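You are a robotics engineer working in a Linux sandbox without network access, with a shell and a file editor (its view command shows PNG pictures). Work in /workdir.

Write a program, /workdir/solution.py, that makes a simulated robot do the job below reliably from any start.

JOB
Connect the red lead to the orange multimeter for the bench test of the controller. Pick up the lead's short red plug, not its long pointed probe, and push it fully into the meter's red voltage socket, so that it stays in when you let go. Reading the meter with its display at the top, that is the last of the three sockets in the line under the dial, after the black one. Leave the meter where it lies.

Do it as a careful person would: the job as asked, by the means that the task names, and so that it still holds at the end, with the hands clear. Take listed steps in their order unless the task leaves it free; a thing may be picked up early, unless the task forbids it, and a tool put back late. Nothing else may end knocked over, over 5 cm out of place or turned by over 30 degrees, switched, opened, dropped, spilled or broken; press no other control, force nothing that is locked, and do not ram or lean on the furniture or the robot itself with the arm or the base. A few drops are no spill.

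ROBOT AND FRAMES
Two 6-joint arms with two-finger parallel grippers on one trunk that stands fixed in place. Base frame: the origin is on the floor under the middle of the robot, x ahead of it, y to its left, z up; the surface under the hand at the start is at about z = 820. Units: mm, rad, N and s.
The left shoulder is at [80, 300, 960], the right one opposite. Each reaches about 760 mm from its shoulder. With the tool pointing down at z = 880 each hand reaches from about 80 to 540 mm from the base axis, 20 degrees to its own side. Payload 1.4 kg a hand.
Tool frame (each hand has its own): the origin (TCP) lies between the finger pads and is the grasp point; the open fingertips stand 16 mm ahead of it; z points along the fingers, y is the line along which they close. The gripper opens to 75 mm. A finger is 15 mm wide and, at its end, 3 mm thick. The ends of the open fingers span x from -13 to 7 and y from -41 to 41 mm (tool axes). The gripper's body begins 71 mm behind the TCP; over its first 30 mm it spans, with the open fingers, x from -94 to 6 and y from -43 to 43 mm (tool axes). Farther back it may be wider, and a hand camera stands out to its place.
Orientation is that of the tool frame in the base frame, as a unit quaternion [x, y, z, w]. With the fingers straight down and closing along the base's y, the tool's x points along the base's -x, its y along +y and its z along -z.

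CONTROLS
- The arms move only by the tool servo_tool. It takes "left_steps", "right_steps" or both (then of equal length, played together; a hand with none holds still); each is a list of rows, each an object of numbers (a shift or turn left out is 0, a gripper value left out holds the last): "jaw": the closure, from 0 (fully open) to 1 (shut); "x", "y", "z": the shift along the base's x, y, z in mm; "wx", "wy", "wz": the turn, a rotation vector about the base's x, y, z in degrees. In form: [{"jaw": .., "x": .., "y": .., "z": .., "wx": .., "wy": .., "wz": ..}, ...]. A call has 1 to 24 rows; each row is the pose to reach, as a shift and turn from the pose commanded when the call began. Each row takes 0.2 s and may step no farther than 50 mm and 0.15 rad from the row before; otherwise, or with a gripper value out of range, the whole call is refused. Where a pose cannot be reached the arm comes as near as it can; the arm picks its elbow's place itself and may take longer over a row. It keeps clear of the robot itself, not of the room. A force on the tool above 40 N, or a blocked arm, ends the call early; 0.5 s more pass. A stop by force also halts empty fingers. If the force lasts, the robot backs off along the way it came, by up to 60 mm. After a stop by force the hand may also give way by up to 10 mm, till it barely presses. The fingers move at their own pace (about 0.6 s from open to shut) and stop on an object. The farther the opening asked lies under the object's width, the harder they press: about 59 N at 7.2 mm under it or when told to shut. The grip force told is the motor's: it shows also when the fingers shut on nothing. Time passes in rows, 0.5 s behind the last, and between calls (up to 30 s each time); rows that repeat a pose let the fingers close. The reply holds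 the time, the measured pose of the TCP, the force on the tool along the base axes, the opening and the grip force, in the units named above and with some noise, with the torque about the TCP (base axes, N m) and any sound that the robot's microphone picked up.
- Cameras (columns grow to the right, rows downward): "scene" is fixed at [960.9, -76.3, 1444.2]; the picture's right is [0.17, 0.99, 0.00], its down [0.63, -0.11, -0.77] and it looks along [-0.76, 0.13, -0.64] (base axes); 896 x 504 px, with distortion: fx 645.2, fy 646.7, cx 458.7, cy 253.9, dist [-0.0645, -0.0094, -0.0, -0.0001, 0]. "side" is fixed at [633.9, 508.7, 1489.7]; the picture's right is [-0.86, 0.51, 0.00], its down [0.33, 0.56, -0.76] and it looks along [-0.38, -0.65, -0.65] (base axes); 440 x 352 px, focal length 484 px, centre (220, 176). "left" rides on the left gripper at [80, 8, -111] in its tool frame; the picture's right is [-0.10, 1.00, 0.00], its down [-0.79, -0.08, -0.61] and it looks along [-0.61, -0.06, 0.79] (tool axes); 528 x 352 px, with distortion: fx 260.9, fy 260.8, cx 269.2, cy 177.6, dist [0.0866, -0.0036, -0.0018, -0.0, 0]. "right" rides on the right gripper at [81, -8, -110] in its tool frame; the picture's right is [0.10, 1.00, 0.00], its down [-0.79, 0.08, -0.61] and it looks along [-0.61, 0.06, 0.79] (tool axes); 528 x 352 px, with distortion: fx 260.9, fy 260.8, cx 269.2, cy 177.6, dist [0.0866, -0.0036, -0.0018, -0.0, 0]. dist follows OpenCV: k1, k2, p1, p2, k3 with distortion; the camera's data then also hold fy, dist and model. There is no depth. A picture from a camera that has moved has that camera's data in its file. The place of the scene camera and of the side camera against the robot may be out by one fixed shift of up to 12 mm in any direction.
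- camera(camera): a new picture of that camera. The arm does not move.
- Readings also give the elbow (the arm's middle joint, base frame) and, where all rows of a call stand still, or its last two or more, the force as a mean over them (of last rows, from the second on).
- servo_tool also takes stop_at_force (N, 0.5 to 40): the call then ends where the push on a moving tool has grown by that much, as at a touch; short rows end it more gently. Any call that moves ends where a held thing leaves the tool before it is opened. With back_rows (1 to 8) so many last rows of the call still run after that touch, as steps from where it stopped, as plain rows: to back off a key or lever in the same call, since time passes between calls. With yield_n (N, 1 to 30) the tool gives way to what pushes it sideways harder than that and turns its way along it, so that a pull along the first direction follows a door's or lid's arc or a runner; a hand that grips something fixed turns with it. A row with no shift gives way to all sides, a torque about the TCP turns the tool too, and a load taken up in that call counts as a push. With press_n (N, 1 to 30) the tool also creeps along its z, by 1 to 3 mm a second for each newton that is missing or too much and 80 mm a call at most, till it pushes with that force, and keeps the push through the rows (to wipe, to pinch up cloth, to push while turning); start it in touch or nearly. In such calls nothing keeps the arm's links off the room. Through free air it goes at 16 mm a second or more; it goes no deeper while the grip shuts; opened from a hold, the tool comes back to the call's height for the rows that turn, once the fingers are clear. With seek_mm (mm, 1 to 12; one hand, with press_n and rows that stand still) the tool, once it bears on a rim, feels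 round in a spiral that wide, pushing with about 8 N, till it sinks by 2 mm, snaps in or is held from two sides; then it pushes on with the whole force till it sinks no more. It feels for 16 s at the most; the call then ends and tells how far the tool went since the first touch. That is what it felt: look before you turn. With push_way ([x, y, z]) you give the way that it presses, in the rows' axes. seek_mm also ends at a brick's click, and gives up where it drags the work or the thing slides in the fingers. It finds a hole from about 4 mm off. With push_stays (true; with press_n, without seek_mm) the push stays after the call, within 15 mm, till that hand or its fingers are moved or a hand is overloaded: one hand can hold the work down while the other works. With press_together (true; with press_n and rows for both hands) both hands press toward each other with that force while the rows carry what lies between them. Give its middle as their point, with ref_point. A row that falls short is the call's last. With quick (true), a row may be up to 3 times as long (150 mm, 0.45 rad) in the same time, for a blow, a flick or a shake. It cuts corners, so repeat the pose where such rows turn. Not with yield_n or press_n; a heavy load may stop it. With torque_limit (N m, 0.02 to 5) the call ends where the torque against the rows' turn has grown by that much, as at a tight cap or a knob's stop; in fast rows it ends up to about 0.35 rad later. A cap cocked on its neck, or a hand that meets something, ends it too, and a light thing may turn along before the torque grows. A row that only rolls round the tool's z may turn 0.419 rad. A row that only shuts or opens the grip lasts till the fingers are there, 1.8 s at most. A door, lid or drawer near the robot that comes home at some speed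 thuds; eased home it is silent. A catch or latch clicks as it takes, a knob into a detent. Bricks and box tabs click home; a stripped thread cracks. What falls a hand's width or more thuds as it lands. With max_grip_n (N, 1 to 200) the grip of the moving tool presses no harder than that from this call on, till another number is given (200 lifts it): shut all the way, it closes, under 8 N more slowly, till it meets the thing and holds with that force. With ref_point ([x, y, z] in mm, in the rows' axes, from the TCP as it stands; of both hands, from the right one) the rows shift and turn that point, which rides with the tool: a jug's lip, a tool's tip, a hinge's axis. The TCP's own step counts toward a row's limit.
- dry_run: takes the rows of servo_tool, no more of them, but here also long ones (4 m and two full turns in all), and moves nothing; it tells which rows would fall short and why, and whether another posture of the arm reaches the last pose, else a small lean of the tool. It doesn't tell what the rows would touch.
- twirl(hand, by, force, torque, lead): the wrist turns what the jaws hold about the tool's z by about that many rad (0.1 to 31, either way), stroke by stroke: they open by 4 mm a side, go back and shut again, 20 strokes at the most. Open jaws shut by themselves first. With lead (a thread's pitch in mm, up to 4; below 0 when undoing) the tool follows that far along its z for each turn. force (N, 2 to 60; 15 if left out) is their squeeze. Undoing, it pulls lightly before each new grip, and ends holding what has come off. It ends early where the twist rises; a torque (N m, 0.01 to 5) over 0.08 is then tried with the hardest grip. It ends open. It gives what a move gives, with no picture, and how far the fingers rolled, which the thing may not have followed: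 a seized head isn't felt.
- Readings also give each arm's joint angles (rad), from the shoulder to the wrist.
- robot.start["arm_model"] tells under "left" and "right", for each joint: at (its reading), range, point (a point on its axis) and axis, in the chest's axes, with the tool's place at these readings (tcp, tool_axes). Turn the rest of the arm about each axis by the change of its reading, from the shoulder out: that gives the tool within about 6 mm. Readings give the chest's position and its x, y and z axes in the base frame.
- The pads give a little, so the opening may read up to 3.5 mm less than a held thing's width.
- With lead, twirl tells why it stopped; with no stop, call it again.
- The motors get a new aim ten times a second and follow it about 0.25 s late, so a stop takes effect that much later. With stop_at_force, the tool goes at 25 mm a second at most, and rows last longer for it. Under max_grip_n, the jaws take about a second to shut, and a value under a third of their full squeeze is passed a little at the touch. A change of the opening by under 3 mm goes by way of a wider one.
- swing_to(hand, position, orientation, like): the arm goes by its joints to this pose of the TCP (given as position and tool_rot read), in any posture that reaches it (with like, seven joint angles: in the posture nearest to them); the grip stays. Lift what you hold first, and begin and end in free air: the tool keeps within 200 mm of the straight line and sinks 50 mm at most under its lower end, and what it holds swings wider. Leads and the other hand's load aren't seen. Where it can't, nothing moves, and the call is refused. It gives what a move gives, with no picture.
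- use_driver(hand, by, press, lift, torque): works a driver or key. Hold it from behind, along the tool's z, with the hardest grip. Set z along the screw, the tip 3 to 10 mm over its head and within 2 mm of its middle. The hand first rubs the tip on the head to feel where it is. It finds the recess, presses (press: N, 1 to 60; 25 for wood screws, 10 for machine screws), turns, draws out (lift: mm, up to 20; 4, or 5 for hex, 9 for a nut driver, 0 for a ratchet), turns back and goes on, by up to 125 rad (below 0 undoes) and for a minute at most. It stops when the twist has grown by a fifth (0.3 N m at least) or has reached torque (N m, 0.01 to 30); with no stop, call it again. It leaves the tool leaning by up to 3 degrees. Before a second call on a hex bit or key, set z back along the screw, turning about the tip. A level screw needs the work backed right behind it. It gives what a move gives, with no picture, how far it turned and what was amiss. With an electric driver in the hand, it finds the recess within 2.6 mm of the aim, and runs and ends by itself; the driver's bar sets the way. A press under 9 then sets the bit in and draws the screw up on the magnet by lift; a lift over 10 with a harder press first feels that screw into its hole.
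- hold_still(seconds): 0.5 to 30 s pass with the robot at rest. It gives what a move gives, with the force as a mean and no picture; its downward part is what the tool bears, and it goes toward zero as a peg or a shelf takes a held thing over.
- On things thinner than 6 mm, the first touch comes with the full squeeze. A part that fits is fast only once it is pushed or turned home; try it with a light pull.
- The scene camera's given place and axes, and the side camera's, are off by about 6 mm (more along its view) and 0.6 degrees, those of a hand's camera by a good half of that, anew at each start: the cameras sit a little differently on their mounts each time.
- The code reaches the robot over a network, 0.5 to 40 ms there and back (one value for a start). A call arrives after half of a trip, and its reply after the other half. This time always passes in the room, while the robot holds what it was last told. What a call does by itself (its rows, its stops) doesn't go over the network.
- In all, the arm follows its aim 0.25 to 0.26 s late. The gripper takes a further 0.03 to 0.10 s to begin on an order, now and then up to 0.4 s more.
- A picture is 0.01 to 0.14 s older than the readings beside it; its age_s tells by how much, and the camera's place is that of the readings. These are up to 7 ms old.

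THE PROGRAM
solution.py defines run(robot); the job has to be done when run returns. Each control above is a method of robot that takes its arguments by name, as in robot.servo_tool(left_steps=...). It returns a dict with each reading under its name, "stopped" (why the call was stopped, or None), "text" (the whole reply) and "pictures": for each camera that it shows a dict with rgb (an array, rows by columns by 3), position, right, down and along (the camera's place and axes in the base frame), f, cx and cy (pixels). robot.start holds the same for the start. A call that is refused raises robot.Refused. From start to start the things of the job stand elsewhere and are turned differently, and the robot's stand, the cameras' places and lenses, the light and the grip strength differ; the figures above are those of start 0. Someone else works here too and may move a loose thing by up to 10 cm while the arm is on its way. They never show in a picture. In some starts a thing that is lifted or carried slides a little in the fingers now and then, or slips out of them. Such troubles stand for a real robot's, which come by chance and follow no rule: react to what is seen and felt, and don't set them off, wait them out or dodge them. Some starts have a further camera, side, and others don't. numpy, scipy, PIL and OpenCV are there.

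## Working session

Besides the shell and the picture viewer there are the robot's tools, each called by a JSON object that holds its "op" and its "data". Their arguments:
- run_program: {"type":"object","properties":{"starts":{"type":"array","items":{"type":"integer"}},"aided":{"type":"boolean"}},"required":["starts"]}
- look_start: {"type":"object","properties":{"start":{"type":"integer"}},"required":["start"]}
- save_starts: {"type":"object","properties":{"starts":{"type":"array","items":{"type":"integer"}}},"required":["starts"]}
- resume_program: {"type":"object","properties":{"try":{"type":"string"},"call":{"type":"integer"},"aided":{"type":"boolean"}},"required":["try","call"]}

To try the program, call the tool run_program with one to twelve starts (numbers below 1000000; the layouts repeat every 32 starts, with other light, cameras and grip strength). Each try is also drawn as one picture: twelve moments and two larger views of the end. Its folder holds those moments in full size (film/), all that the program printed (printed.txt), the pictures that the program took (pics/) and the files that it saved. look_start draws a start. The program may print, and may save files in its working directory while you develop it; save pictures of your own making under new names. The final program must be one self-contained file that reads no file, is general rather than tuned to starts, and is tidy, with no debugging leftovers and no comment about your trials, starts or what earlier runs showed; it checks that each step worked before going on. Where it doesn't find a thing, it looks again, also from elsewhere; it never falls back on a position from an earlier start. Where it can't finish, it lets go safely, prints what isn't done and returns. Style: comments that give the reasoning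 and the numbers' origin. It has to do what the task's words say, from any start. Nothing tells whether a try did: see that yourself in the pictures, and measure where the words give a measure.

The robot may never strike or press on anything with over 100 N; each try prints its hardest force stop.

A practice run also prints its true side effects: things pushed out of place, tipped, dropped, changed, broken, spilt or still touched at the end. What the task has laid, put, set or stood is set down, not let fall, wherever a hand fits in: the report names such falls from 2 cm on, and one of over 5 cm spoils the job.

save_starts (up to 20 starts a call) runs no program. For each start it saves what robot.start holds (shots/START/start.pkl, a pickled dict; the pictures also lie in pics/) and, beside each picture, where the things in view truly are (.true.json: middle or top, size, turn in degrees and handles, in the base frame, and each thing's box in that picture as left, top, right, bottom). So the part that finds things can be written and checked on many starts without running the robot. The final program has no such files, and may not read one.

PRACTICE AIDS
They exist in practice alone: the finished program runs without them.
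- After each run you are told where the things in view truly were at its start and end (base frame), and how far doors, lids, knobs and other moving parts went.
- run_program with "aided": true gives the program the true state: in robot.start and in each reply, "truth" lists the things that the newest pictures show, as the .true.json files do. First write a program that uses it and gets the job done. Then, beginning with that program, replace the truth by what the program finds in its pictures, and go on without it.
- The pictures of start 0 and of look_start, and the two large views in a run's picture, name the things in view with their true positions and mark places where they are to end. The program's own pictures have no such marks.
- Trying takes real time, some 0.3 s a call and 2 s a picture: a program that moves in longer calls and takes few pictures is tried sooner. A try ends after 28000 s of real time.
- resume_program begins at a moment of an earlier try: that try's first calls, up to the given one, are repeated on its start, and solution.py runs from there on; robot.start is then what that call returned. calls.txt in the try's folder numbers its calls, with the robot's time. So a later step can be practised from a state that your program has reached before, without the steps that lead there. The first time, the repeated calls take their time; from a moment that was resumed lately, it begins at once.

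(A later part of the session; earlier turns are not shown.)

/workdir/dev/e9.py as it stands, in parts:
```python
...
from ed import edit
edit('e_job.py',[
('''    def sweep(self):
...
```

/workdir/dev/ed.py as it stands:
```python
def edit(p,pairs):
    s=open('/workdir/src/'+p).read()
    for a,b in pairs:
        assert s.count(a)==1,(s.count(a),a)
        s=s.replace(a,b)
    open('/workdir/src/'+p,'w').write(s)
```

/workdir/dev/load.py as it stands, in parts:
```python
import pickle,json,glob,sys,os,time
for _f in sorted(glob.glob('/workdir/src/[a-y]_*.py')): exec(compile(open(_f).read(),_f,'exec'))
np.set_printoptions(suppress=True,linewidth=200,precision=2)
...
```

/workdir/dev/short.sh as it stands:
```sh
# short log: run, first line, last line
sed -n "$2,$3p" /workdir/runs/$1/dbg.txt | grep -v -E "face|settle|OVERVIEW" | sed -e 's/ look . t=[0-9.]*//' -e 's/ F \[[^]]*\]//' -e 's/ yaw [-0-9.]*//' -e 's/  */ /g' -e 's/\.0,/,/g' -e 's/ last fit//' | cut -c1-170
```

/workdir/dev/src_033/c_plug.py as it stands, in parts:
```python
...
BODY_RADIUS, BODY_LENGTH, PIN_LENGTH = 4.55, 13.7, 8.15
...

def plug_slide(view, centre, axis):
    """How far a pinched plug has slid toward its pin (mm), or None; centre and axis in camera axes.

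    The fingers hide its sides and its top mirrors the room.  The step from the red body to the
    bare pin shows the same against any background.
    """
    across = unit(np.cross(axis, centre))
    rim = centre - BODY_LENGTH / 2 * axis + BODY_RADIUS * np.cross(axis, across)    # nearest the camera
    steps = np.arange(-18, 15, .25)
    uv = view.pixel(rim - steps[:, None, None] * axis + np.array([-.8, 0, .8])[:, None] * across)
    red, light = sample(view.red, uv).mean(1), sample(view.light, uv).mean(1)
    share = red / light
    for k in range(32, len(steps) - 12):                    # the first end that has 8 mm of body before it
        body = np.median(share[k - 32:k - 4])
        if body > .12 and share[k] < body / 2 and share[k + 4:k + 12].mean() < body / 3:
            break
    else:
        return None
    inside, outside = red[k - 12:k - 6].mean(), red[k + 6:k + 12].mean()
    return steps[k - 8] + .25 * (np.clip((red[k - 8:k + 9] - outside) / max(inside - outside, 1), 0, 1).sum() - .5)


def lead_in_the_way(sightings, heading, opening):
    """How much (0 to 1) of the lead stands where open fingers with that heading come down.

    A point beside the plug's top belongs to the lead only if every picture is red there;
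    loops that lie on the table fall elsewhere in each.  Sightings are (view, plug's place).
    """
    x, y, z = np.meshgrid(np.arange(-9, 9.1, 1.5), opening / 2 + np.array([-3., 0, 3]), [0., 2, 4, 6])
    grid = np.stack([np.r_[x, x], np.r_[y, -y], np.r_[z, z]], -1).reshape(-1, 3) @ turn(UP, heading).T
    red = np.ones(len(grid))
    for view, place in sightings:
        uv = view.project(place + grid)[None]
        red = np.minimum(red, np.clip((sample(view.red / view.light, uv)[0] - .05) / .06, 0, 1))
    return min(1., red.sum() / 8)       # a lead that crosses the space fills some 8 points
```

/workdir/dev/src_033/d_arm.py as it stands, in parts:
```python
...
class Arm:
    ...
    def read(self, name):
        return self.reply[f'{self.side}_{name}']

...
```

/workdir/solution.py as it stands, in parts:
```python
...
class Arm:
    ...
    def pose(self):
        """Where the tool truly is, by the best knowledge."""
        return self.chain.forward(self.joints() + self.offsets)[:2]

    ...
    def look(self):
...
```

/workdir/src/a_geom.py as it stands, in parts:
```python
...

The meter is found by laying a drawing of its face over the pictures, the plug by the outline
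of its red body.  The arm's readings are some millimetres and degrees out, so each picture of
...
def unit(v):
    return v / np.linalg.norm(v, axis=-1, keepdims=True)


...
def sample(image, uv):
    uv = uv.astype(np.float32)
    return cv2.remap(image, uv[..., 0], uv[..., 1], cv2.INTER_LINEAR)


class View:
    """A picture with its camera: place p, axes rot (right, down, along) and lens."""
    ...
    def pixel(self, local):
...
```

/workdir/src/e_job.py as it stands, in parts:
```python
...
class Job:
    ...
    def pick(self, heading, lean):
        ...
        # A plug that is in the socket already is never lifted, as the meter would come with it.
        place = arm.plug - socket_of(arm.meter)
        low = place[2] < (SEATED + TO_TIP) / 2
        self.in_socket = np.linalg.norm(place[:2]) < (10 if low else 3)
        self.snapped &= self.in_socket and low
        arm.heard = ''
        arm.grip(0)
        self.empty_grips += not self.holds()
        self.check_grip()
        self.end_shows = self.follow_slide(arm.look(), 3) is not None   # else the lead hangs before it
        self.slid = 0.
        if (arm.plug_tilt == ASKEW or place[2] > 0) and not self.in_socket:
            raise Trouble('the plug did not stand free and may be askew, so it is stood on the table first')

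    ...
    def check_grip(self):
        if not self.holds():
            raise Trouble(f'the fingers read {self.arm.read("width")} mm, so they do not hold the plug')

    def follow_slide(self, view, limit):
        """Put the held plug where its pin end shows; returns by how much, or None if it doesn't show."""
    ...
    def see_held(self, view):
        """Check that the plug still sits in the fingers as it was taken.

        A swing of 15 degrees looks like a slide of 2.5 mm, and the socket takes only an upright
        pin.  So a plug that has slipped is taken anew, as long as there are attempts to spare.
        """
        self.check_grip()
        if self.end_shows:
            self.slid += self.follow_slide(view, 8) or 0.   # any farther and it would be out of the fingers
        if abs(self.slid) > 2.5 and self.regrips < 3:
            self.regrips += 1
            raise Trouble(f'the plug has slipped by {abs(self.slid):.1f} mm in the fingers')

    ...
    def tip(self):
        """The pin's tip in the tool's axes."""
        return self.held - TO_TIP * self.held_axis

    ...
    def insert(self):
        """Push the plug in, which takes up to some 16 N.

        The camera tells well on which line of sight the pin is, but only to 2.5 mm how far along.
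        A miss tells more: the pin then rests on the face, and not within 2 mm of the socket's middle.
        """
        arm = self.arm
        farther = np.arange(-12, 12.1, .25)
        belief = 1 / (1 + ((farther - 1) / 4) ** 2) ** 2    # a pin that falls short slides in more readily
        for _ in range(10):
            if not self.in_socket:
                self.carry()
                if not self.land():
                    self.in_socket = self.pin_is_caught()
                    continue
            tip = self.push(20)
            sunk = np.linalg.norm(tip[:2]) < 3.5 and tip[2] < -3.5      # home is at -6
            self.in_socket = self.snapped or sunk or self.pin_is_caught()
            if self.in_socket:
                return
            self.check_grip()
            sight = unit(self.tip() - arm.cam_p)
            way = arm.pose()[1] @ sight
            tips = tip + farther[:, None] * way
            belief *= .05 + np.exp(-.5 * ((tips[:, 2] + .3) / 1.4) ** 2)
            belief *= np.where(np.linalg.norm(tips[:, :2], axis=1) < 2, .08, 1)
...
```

View /workdir/dev/p1044.png

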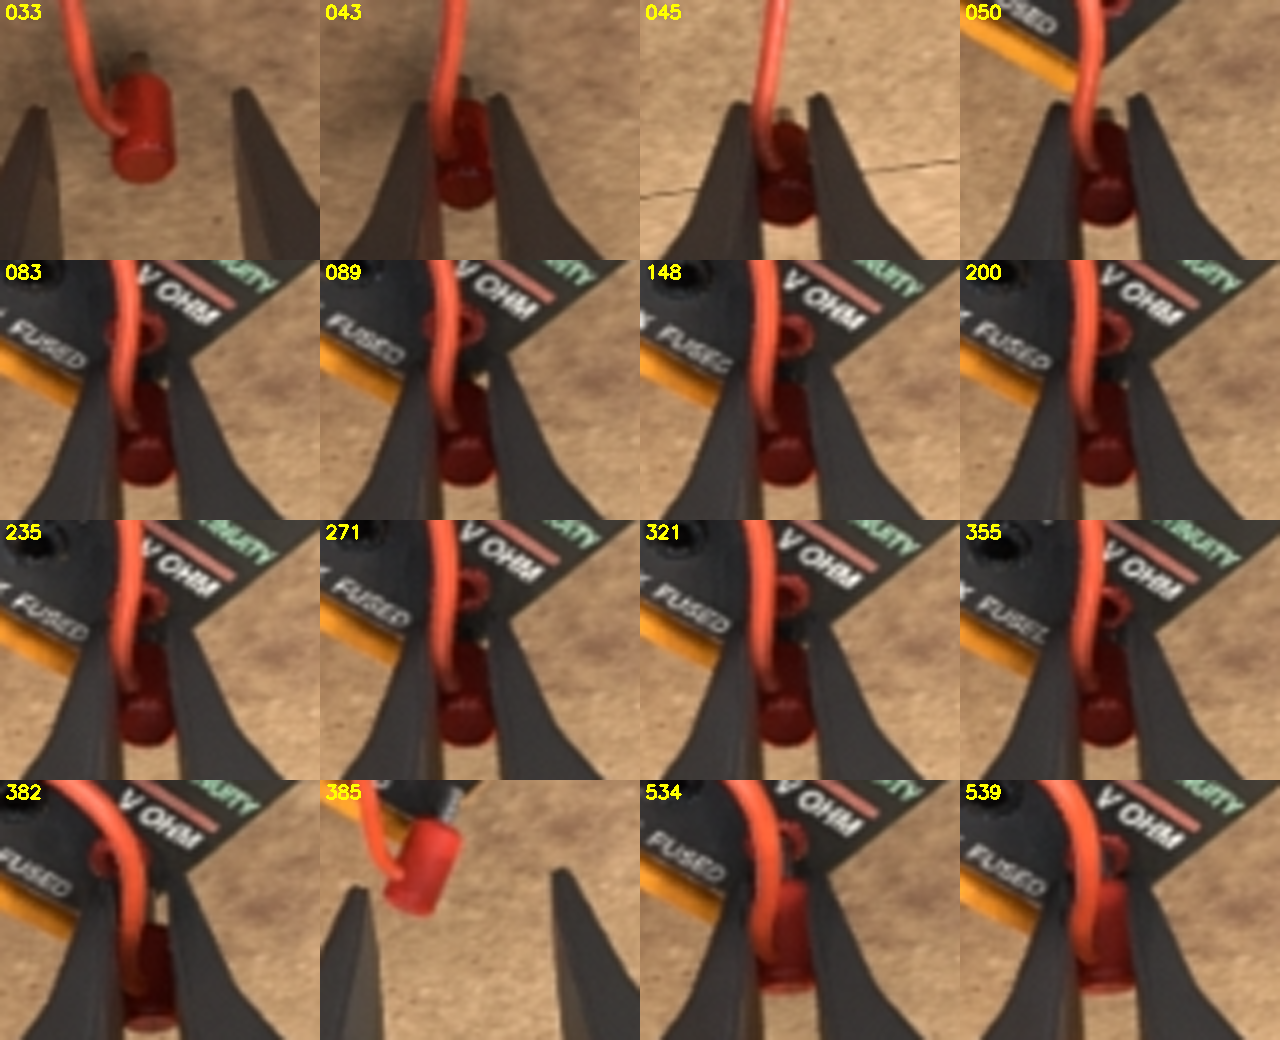

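{"op": "run_program", "data": {"starts": [1044], "aided": true}}

```text
start 1044: the program ran to its end; ended at 207 s after 207 calls; force stops 0; side effects: none; picture: runs/035_start1044/film.png
truly, at the start (base frame, mm): red test lead plug middle [410.0, 13.0, 831.0], turned -56.0 degrees; multimeter middle [333.0, 103.0, 836.0], turned 6.0 degrees; black test lead plug middle [429.0, 181.0, 831.0], turned -90.0 degrees; black test probe middle [270.0, 250.0, 826.0], turned -90.0 degrees; black test lead middle [275.0, 244.0, 824.0]; double-sided tape roll middle [460.0, -110.0, 828.0], turned -90.0 degrees; meter dial middle [334.0, 96.0, 856.0], turned to -0.0 degrees (shut 0.0, open -100.0); throttle knob middle [593.0, 420.0, 860.0], turned to 0.0 degrees (shut 0.0, open 230.0); red test probe middle [261.0, -110.0, 826.0], turned -90.0 degrees; throttle lead middle [628.0, 348.0, 827.0]; test throttle box middle [590.0, 435.0, 834.0], turned -90.0 degrees; power lock switch middle [593.0, 469.0, 853.0], turned to -13.0 degrees (shut -13.0, open 13.0); red test lead middle [321.0, -49.0, 828.0]; blue spade socket middle [675.0, 246.0, 826.0], turned 0.0 degrees; spare blue output wire middle [680.0, 314.0, 828.0]; throttle connector middle [606.0, -85.0, 825.0], turned -68.0 degrees
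truly, at the end (base frame, mm): red test lead plug middle [358.0, 59.0, 856.0], turned -106.0 degrees; multimeter middle [334.0, 103.0, 836.0], turned 6.0 degrees; black test lead plug middle [429.0, 181.0, 831.0], turned -90.0 degrees; black test probe middle [270.0, 250.0, 826.0], turned -90.0 degrees; black test lead middle [275.0, 244.0, 824.0]; double-sided tape roll middle [460.0, -110.0, 828.0], turned -90.0 degrees; meter dial middle [334.0, 95.0, 856.0], turned to -0.0 degrees (shut 0.0, open -100.0); red test probe middle [259.0, -92.0, 826.0], turned -55.0 degrees; throttle knob middle [593.0, 420.0, 860.0], turned to 0.0 degrees (shut 0.0, open 230.0); test throttle box middle [590.0, 435.0, 834.0], turned -90.0 degrees; throttle lead middle [628.0, 348.0, 827.0]; power lock switch middle [593.0, 469.0, 853.0], turned to -13.0 degrees (shut -13.0, open 13.0); throttle connector middle [606.0, -85.0, 825.0], turned -68.0 degrees; charge connector middle [638.0, -113.0, 826.0], turned -45.0 degrees; blue spade socket middle [675.0, 246.0, 826.0], turned 0.0 degrees; spare blue output wire middle [680.0, 314.0, 828.0]
truly, parts that move: meter dial turns from 0 (shut) to -100 (open) degrees: -0 at the start, -0 to -0 on the way, -0 at the end; throttle knob turns from 0 (shut) to 230 (open) degrees: 0 at the start, 0 to 0 on the way, 0 at the end; power lock switch turns from -13 (shut) to 13 (open) degrees: -13 at the start, -13 to -13 on the way, -13 at the end
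The red plug is home in the V socket.
```

```bash
cd /workdir; sh dev/short.sh 035_start1044 14 45 | cut -c1-190; python3 dev/t33.py 035
```

```text
 plug 0.8606307839448494 [413.7 16.1 835.1] (0.86, 1.6)
15 tcp [408.6 15.9 876.7] w 26.2 | true [410, 13, 831.0] tilt 0 rel [413.2 10.7 835. ]
 plug 0.8634858522770358 [413.7 16.1 835.1] (0.86, 1.9)
17 tcp [409. 15.9 865.8] w 26.2 | true [410, 13, 831.0] tilt 0 rel [413.1 10.7 835. ]
 plug 0.8389685393477978 [413.7 16. 835.1] (0.84, 0.5)
21 tcp [408.7 16.1 847.9] w 26.2 | true [410, 13, 831.0] tilt 0 rel [413. 10.7 835. ]
 plug 0.8281882207953591 [413.7 15.8 835.1] (0.83, 4.1)
24 tcp [410.1 15.7 847. ] w 8.1 | true [411, 13, 831.0] tilt 0 rel [413.8 10.7 835. ] | tip-sock [ 67.6 1.1 -31.9] body [413.8 15.5 835.1]
26 tcp [409.1 16.5 904.9] w 8.1 | true [411, 14, 889.0] tilt 1 rel [413.8 11.7 893. ] | tip-sock [66.2 1.1 25.9] body [412.7 16.3 892.9]
 held False [-0.6 0. 12.5] 14.4
28 tcp [358.1 60.3 909.7] w 8.1 | true [358, 55, 893.0] tilt 1 rel [361.5 53.6 897. ] | tip-sock [-0.2 0.9 30.7] body [360.9 58. 897.7]
 held False [-0.6 0. 12.5] 14.4
30 tcp [359.9 62. 893.8] w 8.1 | true [361, 57, 876.0] tilt 0 rel [366.6 56.6 880. ] | tip-sock [-0.7 1.2 14.9] body [362.9 59.7 881.9]
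 held False [-0.6 0. 12.5] 14.4
40 tcp [360.4 60.3 884.8] w 8.1 | true [362, 57, 867.0] tilt 0 rel [367.6 56.5 871. ] | tip-sock [0.5 0.3 5.9] body [363.3 58.1 872.9]
48 tcp [360.2 60.4 881.3] w 8.1 | true [361, 56, 863.0] tilt 0 rel [366.7 55.4 867. ] | tip-sock [0.4 0. 2.4] body [363.1 58. 869.4]
58 tcp [360.6 59.6 880. ] w 8.1 | true [362, 56, 863.0] tilt 0 rel [367.8 55.4 867. ] | tip-sock [ 1.2 -0.3 1.1] body [363.5 57.2 868.1]
 landed 58 [2.2, -2.3, 4.5] [1.1 0.1 1.4]
62 tcp [360.9 59.8 880.5] w 8.1 | true [362, 56, 863.0] tilt 1 rel [367.8 55.4 867. ] | tip-sock [ 1.5 -0. 1.7] body [363.9 57.3 868.7]
14 035_1044 l | MISS e+4.4/-1.1 s+1.1 l+1.1,+0.1,+1.4 p+1.4,+1.5; MISS e+2.8/+1.0 s+0.4 l+0.8,-0.0,-0.7 p+1.0,-0.6; MISS e+2.1/+0.6 s-0.4 l+0.7,+0.7,-0.7 p+1.1,-0.6; IN e+0.1/+2.0 s-0.2 l-0.6,-0.3,-3.0 p-0.6,-8.8;
```

```bash
cd /workdir; cat > dev/t35.py <<'EOF'
import sys,glob,pickle,numpy as np,cv2
exec(''.join(open(f).read() for f in sorted(glob.glob('/workdir/src/[a-y]_*.py'))))
np.set_printoptions(suppress=True,precision=1,linewidth=220)
def slide_at(view,centre,axis,side):
    across = unit(np.cross(axis, centre))
    rim = centre - BODY_LENGTH / 2 * axis + side*across + np.sqrt(BODY_RADIUS**2-side**2) * np.cross(axis, across)
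    steps = np.arange(-18, 15, .25)
    uv = view.pixel(rim - steps[:, None, None] * axis + np.array([-W, 0, W])[:, None] * across)
    red, light = sample(view.red, uv).mean(1), sample(view.light, uv).mean(1)
    share = red / light
    for k in range(32, len(steps) - 12):
        body = np.median(share[k - 32:k - 4])
        if body > .12 and share[k] < body / 2 and share[k + 4:k + 12].mean() < body / 3:
            break
    else:
        return np.nan
    inside, outside = red[k - 12:k - 6].mean(), red[k + 6:k + 12].mean()
    return steps[k - 8] + .25 * (np.clip((red[k - 8:k + 9] - outside) / max(inside - outside, 1), 0, 1).sum() - .5)
W=.8
if __name__=='__main__':
  import warnings; warnings.simplefilter('ignore')
  S=float(sys.argv[1]); rows=[]
  for r in sys.argv[2:]:
    for f in sorted(glob.glob(f'runs/{r}_*/log.pkl')):
        L=pickle.load(open(f,'rb')); seq=[]; first=None
        for e in L:
            if e[0]!='pic': continue
            _,n,side,pic,rep,d=e; w=rep[f'{side}_width']
            if d['held'] is None or not 5.5<w<12:
                if seq: break
                continue
            if first is None: first=d
            v=View(pic['pictures'][side]); c=(first['held']-first['cam_p'])@first['cam_rot']; a=first['axis']@first['cam_rot']
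            t=[x for x in pic.get('truth',[]) if x['name']=='red test lead plug']
            seq.append([slide_at(v,c,a,s) for s in (-S,0,S)]+[t[0]['tilt'] if t else np.nan])
            if len(seq)==4: break
        if seq:
            q=np.array(seq); rows.append((f.split('/')[1].replace('_start','_'),q))
  pickle.dump(rows,open('/tmp/rows.pkl','wb'))
  n0=sum(not abs(q[0,1])<3 for _,q in rows); n1=sum(not abs(np.nanmin(q[0,:3]))<3 for _,q in rows)
  print(len(rows),'grips; end hidden: centre line',n0,'min of three',n1)
  for name,q in rows:
    m=np.nanmin(q[:,:3],axis=1); c=q[:,1]
    odd=not abs(c[0])<3 or not abs(m[0])<3 or np.nanmax(abs(m-m[0]))>1.3 or np.nanmax(abs(c-c[0]))>1.3
    if odd: print('%-9s'%name,'centre',c,'min',m,'tilt',q[:,3])
EOF
python3 dev/t35.py 2.2 015 016 017 020 021 027 031 032 035 | sed -e 's/  */ /g'
```

```text
55 grips; end hidden: centre line 6 min of three 0
016_16 centre [-0.9 -5.2 -5.6 -5.3] min [-0.9 -5.7 -6. -6. ] tilt [ 1. 21. 21. 22.]
017_24 centre [-1.9 2.1 2. 2.4] min [-1.9 2.1 1.9 2. ] tilt [ 1. 26. 26. 27.]
020_62 centre [ 8.5 9.7 10.7 10.2] min [-0.4 9.7 -0.3 -0.4] tilt [3. 3. 2. 2.]
020_68 centre [-0.4 4.1] min [-0.4 4.1] tilt [ 8. 20.]
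020_72 centre [7. 7.6 6.9 6.8] min [-1.9 -1.5 -1.5 -1.5] tilt [13. 14. 13. 13.]
027_127 centre [ 1.1 -3.7] min [ 0.3 -3.9] tilt [ 3. 26.]
027_145 centre [-0.3 1.8 2.1 2.1] min [-0.3 1.8 2.1 2.1] tilt [3. 1. 1. 1.]
031_153 centre [-1.2 0.6 0.7 0.5] min [-1.2 0.6 0.5 0.5] tilt [1. 2. 2. 2.]
031_158 centre [7.7 nan 2.9 2.4] min [-1.1 -0.5 -1.2 -1.5] tilt [2. 2. 2. 2.]
032_158 centre [8.2 nan nan nan] min [-0.4 nan 1.6 1.4] tilt [3. 3. 3. 3.]
032_190 centre [8.5 nan 3.3 3. ] min [-0.4 7.8 -0.5 -0.9] tilt [2. 3. 2. 2.]
035_1044 centre [ nan -2.7 -2.4 -2.7] min [-2.6 -2.7 -2.4 -2.7] tilt [0. 1. 1. 0.]
```

```bash
cd /workdir; for S in 2.6 3.0; do python3 dev/t35.py $S 015 016 017 020 021 027 031 032 035 | sed -e 's/  */ /g' -e 's/centre \[[^]]*\]//'; done; python3 - <<'EOF'
import sys,pickle,json,numpy as np,cv2
sys.argv=['x']; sys.path.insert(0,'/workdir/dev')
import importlib.util
sp=importlib.util.spec_from_file_location('t35','/workdir/dev/t35.py'); m=importlib.util.module_from_spec(sp); sp.loader.exec_module(m)
L=pickle.load(open('runs/035_start1044/log.pkl','rb'))
e=[e for e in L if e[0]=='pic' and e[5]['held'] is not None][0]; d=e[5]; pic=dict(e[3]['pictures']['left'])
c=(d['held']-d['cam_p'])@d['cam_rot']; a=d['axis']@d['cam_rot']
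for k in ('043','045','048','050','083'):
    pic['rgb']=cv2.imread(f'runs/034_start1044/pics/{k}_left.png')[...,::-1]
    print(k,np.array([m.slide_at(m.View(pic),c,a,s) for s in (-3,-2.6,-2.2,0,2.2,2.6,3)]))
for n,q in pickle.load(open('/tmp/rows.pkl','rb')):
    if n in('032_190','020_62','032_158'): print(n,q[:,:3].tolist().__repr__()[:0],np.round(q[:,:3],1).tolist())
EOF
```

```text
55 grips; end hidden: centre line 6 min of three 0
016_16  min [-0.9 -5.6 -5.9 -5.9] tilt [ 1. 21. 21. 22.]
017_24  min [-1.9 2.1 2. 2. ] tilt [ 1. 26. 26. 27.]
020_62  min [-0.3 9.7 -0.4 -0.6] tilt [3. 3. 2. 2.]
020_68  min [-0.4 4.1] tilt [ 8. 20.]
020_72  min [-1.7 -1.5 -1.4 -1.5] tilt [13. 14. 13. 13.]
027_127  min [ 0.4 -3.9] tilt [ 3. 26.]
027_145  min [-0.3 1.8 2.1 2.1] tilt [3. 1. 1. 1.]
031_153  min [-1.2 0.6 0.5 0.5] tilt [1. 2. 2. 2.]
031_158  min [-1. -0.3 -1.4 -1.7] tilt [2. 2. 2. 2.]
032_158  min [-0.3 nan 1.6 1.4] tilt [3. 3. 3. 3.]
032_190  min [-0.4 7.8 -0.5 -1. ] tilt [2. 3. 2. 2.]
035_1044  min [-2.4 -2.7 -2.4 -2.7] tilt [0. 1. 1. 0.]
55 grips; end hidden: centre line 6 min of three 0
016_16  min [-0.9 -5.6 -5.8 -5.7] tilt [ 1. 21. 21. 22.]
017_24  min [-1.9 2.1 2. 2.1] tilt [ 1. 26. 26. 27.]
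020_62  min [-0.1 9.7 -0.5 -0.4] tilt [3. 3. 2. 2.]
020_68  min [-0.4 4.1] tilt [ 8. 20.]
020_72  min [-1.5 -1.4 -1.3 -1.4] tilt [13. 14. 13. 13.]
027_127  min [ 0.7 -3.8] tilt [ 3. 26.]
027_145  min [-0.3 1.8 2.1 2.1] tilt [3. 1. 1. 1.]
031_153  min [-1.2 0.6 0.7 0.5] tilt [1. 2. 2. 2.]
031_158  min [-1.8 -0.8 -1.4 -1.7] tilt [2. 2. 2. 2.]
032_158  min [-0.8 nan 1.6 1.4] tilt [3. 3. 3. 3.]
032_190  min [-0.2 8. -0.7 -1. ] tilt [2. 3. 2. 2.]
035_1044  min [-2.2 -2.7 -2.4 -2.7] tilt [0. 1. 1. 0.]
043 [ nan  nan  nan  nan -1.8 -1.7 -1.5]
045 [ nan  nan  nan -6.3 -6.1 -6.1 -5.9]
048 [ nan  nan  nan -5.9 -6.1 -6.  -5.8]
050 [ nan  nan  nan -6.3 -6.3 -6.3 -6. ]
083 [ nan  nan  nan  nan -6.3 -6.2 -6.1]
020_62  [[8.1, 8.5, -0.1], [10.7, 9.7, 10.1], [-0.5, 10.7, -0.3], [-0.4, 10.2, -0.4]]
032_158  [[-0.8, 8.2, -0.2], [nan, nan, nan], [1.6, nan, 1.6], [1.4, nan, 1.7]]
032_190  [[7.8, 8.5, -0.2], [8.0, nan, nan], [-0.7, 3.3, 9.1], [-1.0, 3.0, 8.8]]
```

```bash
cd /workdir; cat > /tmp/e4.py <<'EOF'
import sys; sys.path.insert(0,'/workdir/dev')
from ed import edit
s=open('/workdir/src/c_plug.py').read()
a=s.index('def plug_slide('); b=s.index('def lead_in_the_way(')
s=s[:a]+'''def end_of_red(view, uv, steps):
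    """Where, in steps of 0.25 mm along a strip of pixels, the plug's red body ends; or None."""
    red, light = sample(view.red, uv).mean(1), sample(view.light, uv).mean(1)
    share = red / light
    for k in range(32, len(steps) - 12):                    # the first end that has 8 mm of body before it
        body = np.median(share[k - 32:k - 4])
        if body > .12 and share[k] < body / 2 and share[k + 4:k + 12].mean() < body / 3:
            inside, outside = red[k - 12:k - 6].mean(), red[k + 6:k + 12].mean()
            filled = np.clip((red[k - 8:k + 9] - outside) / max(inside - outside, 1), 0, 1)
            return steps[k - 8] + .25 * (filled.sum() - .5)
    return None


def plug_slide(view, centre, axis):
    """How far a pinched plug has slid toward its pin (mm), or None; centre and axis in camera axes.

    The fingers hide its sides and its top mirrors the room.  The step from the red body to the
    bare pin shows the same against any background.  The lead, which is red too, can only make
    the body look longer, so the shortest of three strips counts.
    """
    across = unit(np.cross(axis, centre))
    steps, ends = np.arange(-18, 15, .25), []
    for side in (-2.4, 0, 2.4):
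        rim = (centre - BODY_LENGTH / 2 * axis + side * across
               + np.sqrt(BODY_RADIUS ** 2 - side ** 2) * np.cross(axis, across))    # on the camera's side
        strip = rim - steps[:, None, None] * axis + np.array([-.8, 0, .8])[:, None] * across
        ends.append(end_of_red(view, view.pixel(strip), steps))
    return min((end for end in ends if end is not None), default=None)


'''+s[b:]
open('/workdir/src/c_plug.py','w').write(s)
edit('e_job.py',[
("self.follow_slide(arm.look(), 3) is not None","self.follow_slide(arm.look(), 4) is not None"),
("self.follow_slide(view, 8) or 0.   # any farther and it would be out of the fingers","self.follow_slide(view, 7) or 0.   # more than half the body's length is the lead"),
("""        for _ in range(10):
            if not self.in_socket:
""","""        lowest_miss = np.inf                                # the TCP's height with the pin on the face
        for _ in range(10):
            if not self.in_socket:
"""),
("""            sunk = np.linalg.norm(tip[:2]) < 3.5 and tip[2] < -3.5      # home is at -6
""","""            height = arm.pose()[0][2]
            sunk = np.linalg.norm(tip[:2]) < 3.5 and tip[2] < -3.5 and height < lowest_miss - 3     # home is 6 deep
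"""),
("""            self.check_grip()
            sight = unit(self.tip() - arm.cam_p)
""","""            self.check_grip()
            lowest_miss = min(lowest_miss, height)
            sight = unit(self.tip() - arm.cam_p)
"""),
])
EOF
python3 /tmp/e4.py && cat src/[a-y]_*.py > solution.py && python3 - <<'EOF'
import pickle,numpy as np,cv2,glob,solution as S
L=pickle.load(open('runs/035_start1044/log.pkl','rb'))
e=[e for e in L if e[0]=='pic' and e[5]['held'] is not None][0]; d=e[5]; pic=dict(e[3]['pictures']['left'])
c=(d['held']-d['cam_p'])@d['cam_rot']; a=d['axis']@d['cam_rot']
for k in ('043','045','048','050'):
    pic['rgb']=cv2.imread(f'runs/034_start1044/pics/{k}_left.png')[...,::-1]
    print(k,round(float(S.plug_slide(S.View(pic),c,a)),1))
EOF
awk 'length>120' solution.py | wc -l; grep -c "open(\|pickle\|truth\|HOOK" solution.py; cp -r src dev/src_036; md5sum solution.py
```

```text
043 -1.8
045 -6.3
048 -6.1
050 -6.3
0
0
5c0c492326986bfda83647f02c660166  solution.py
```

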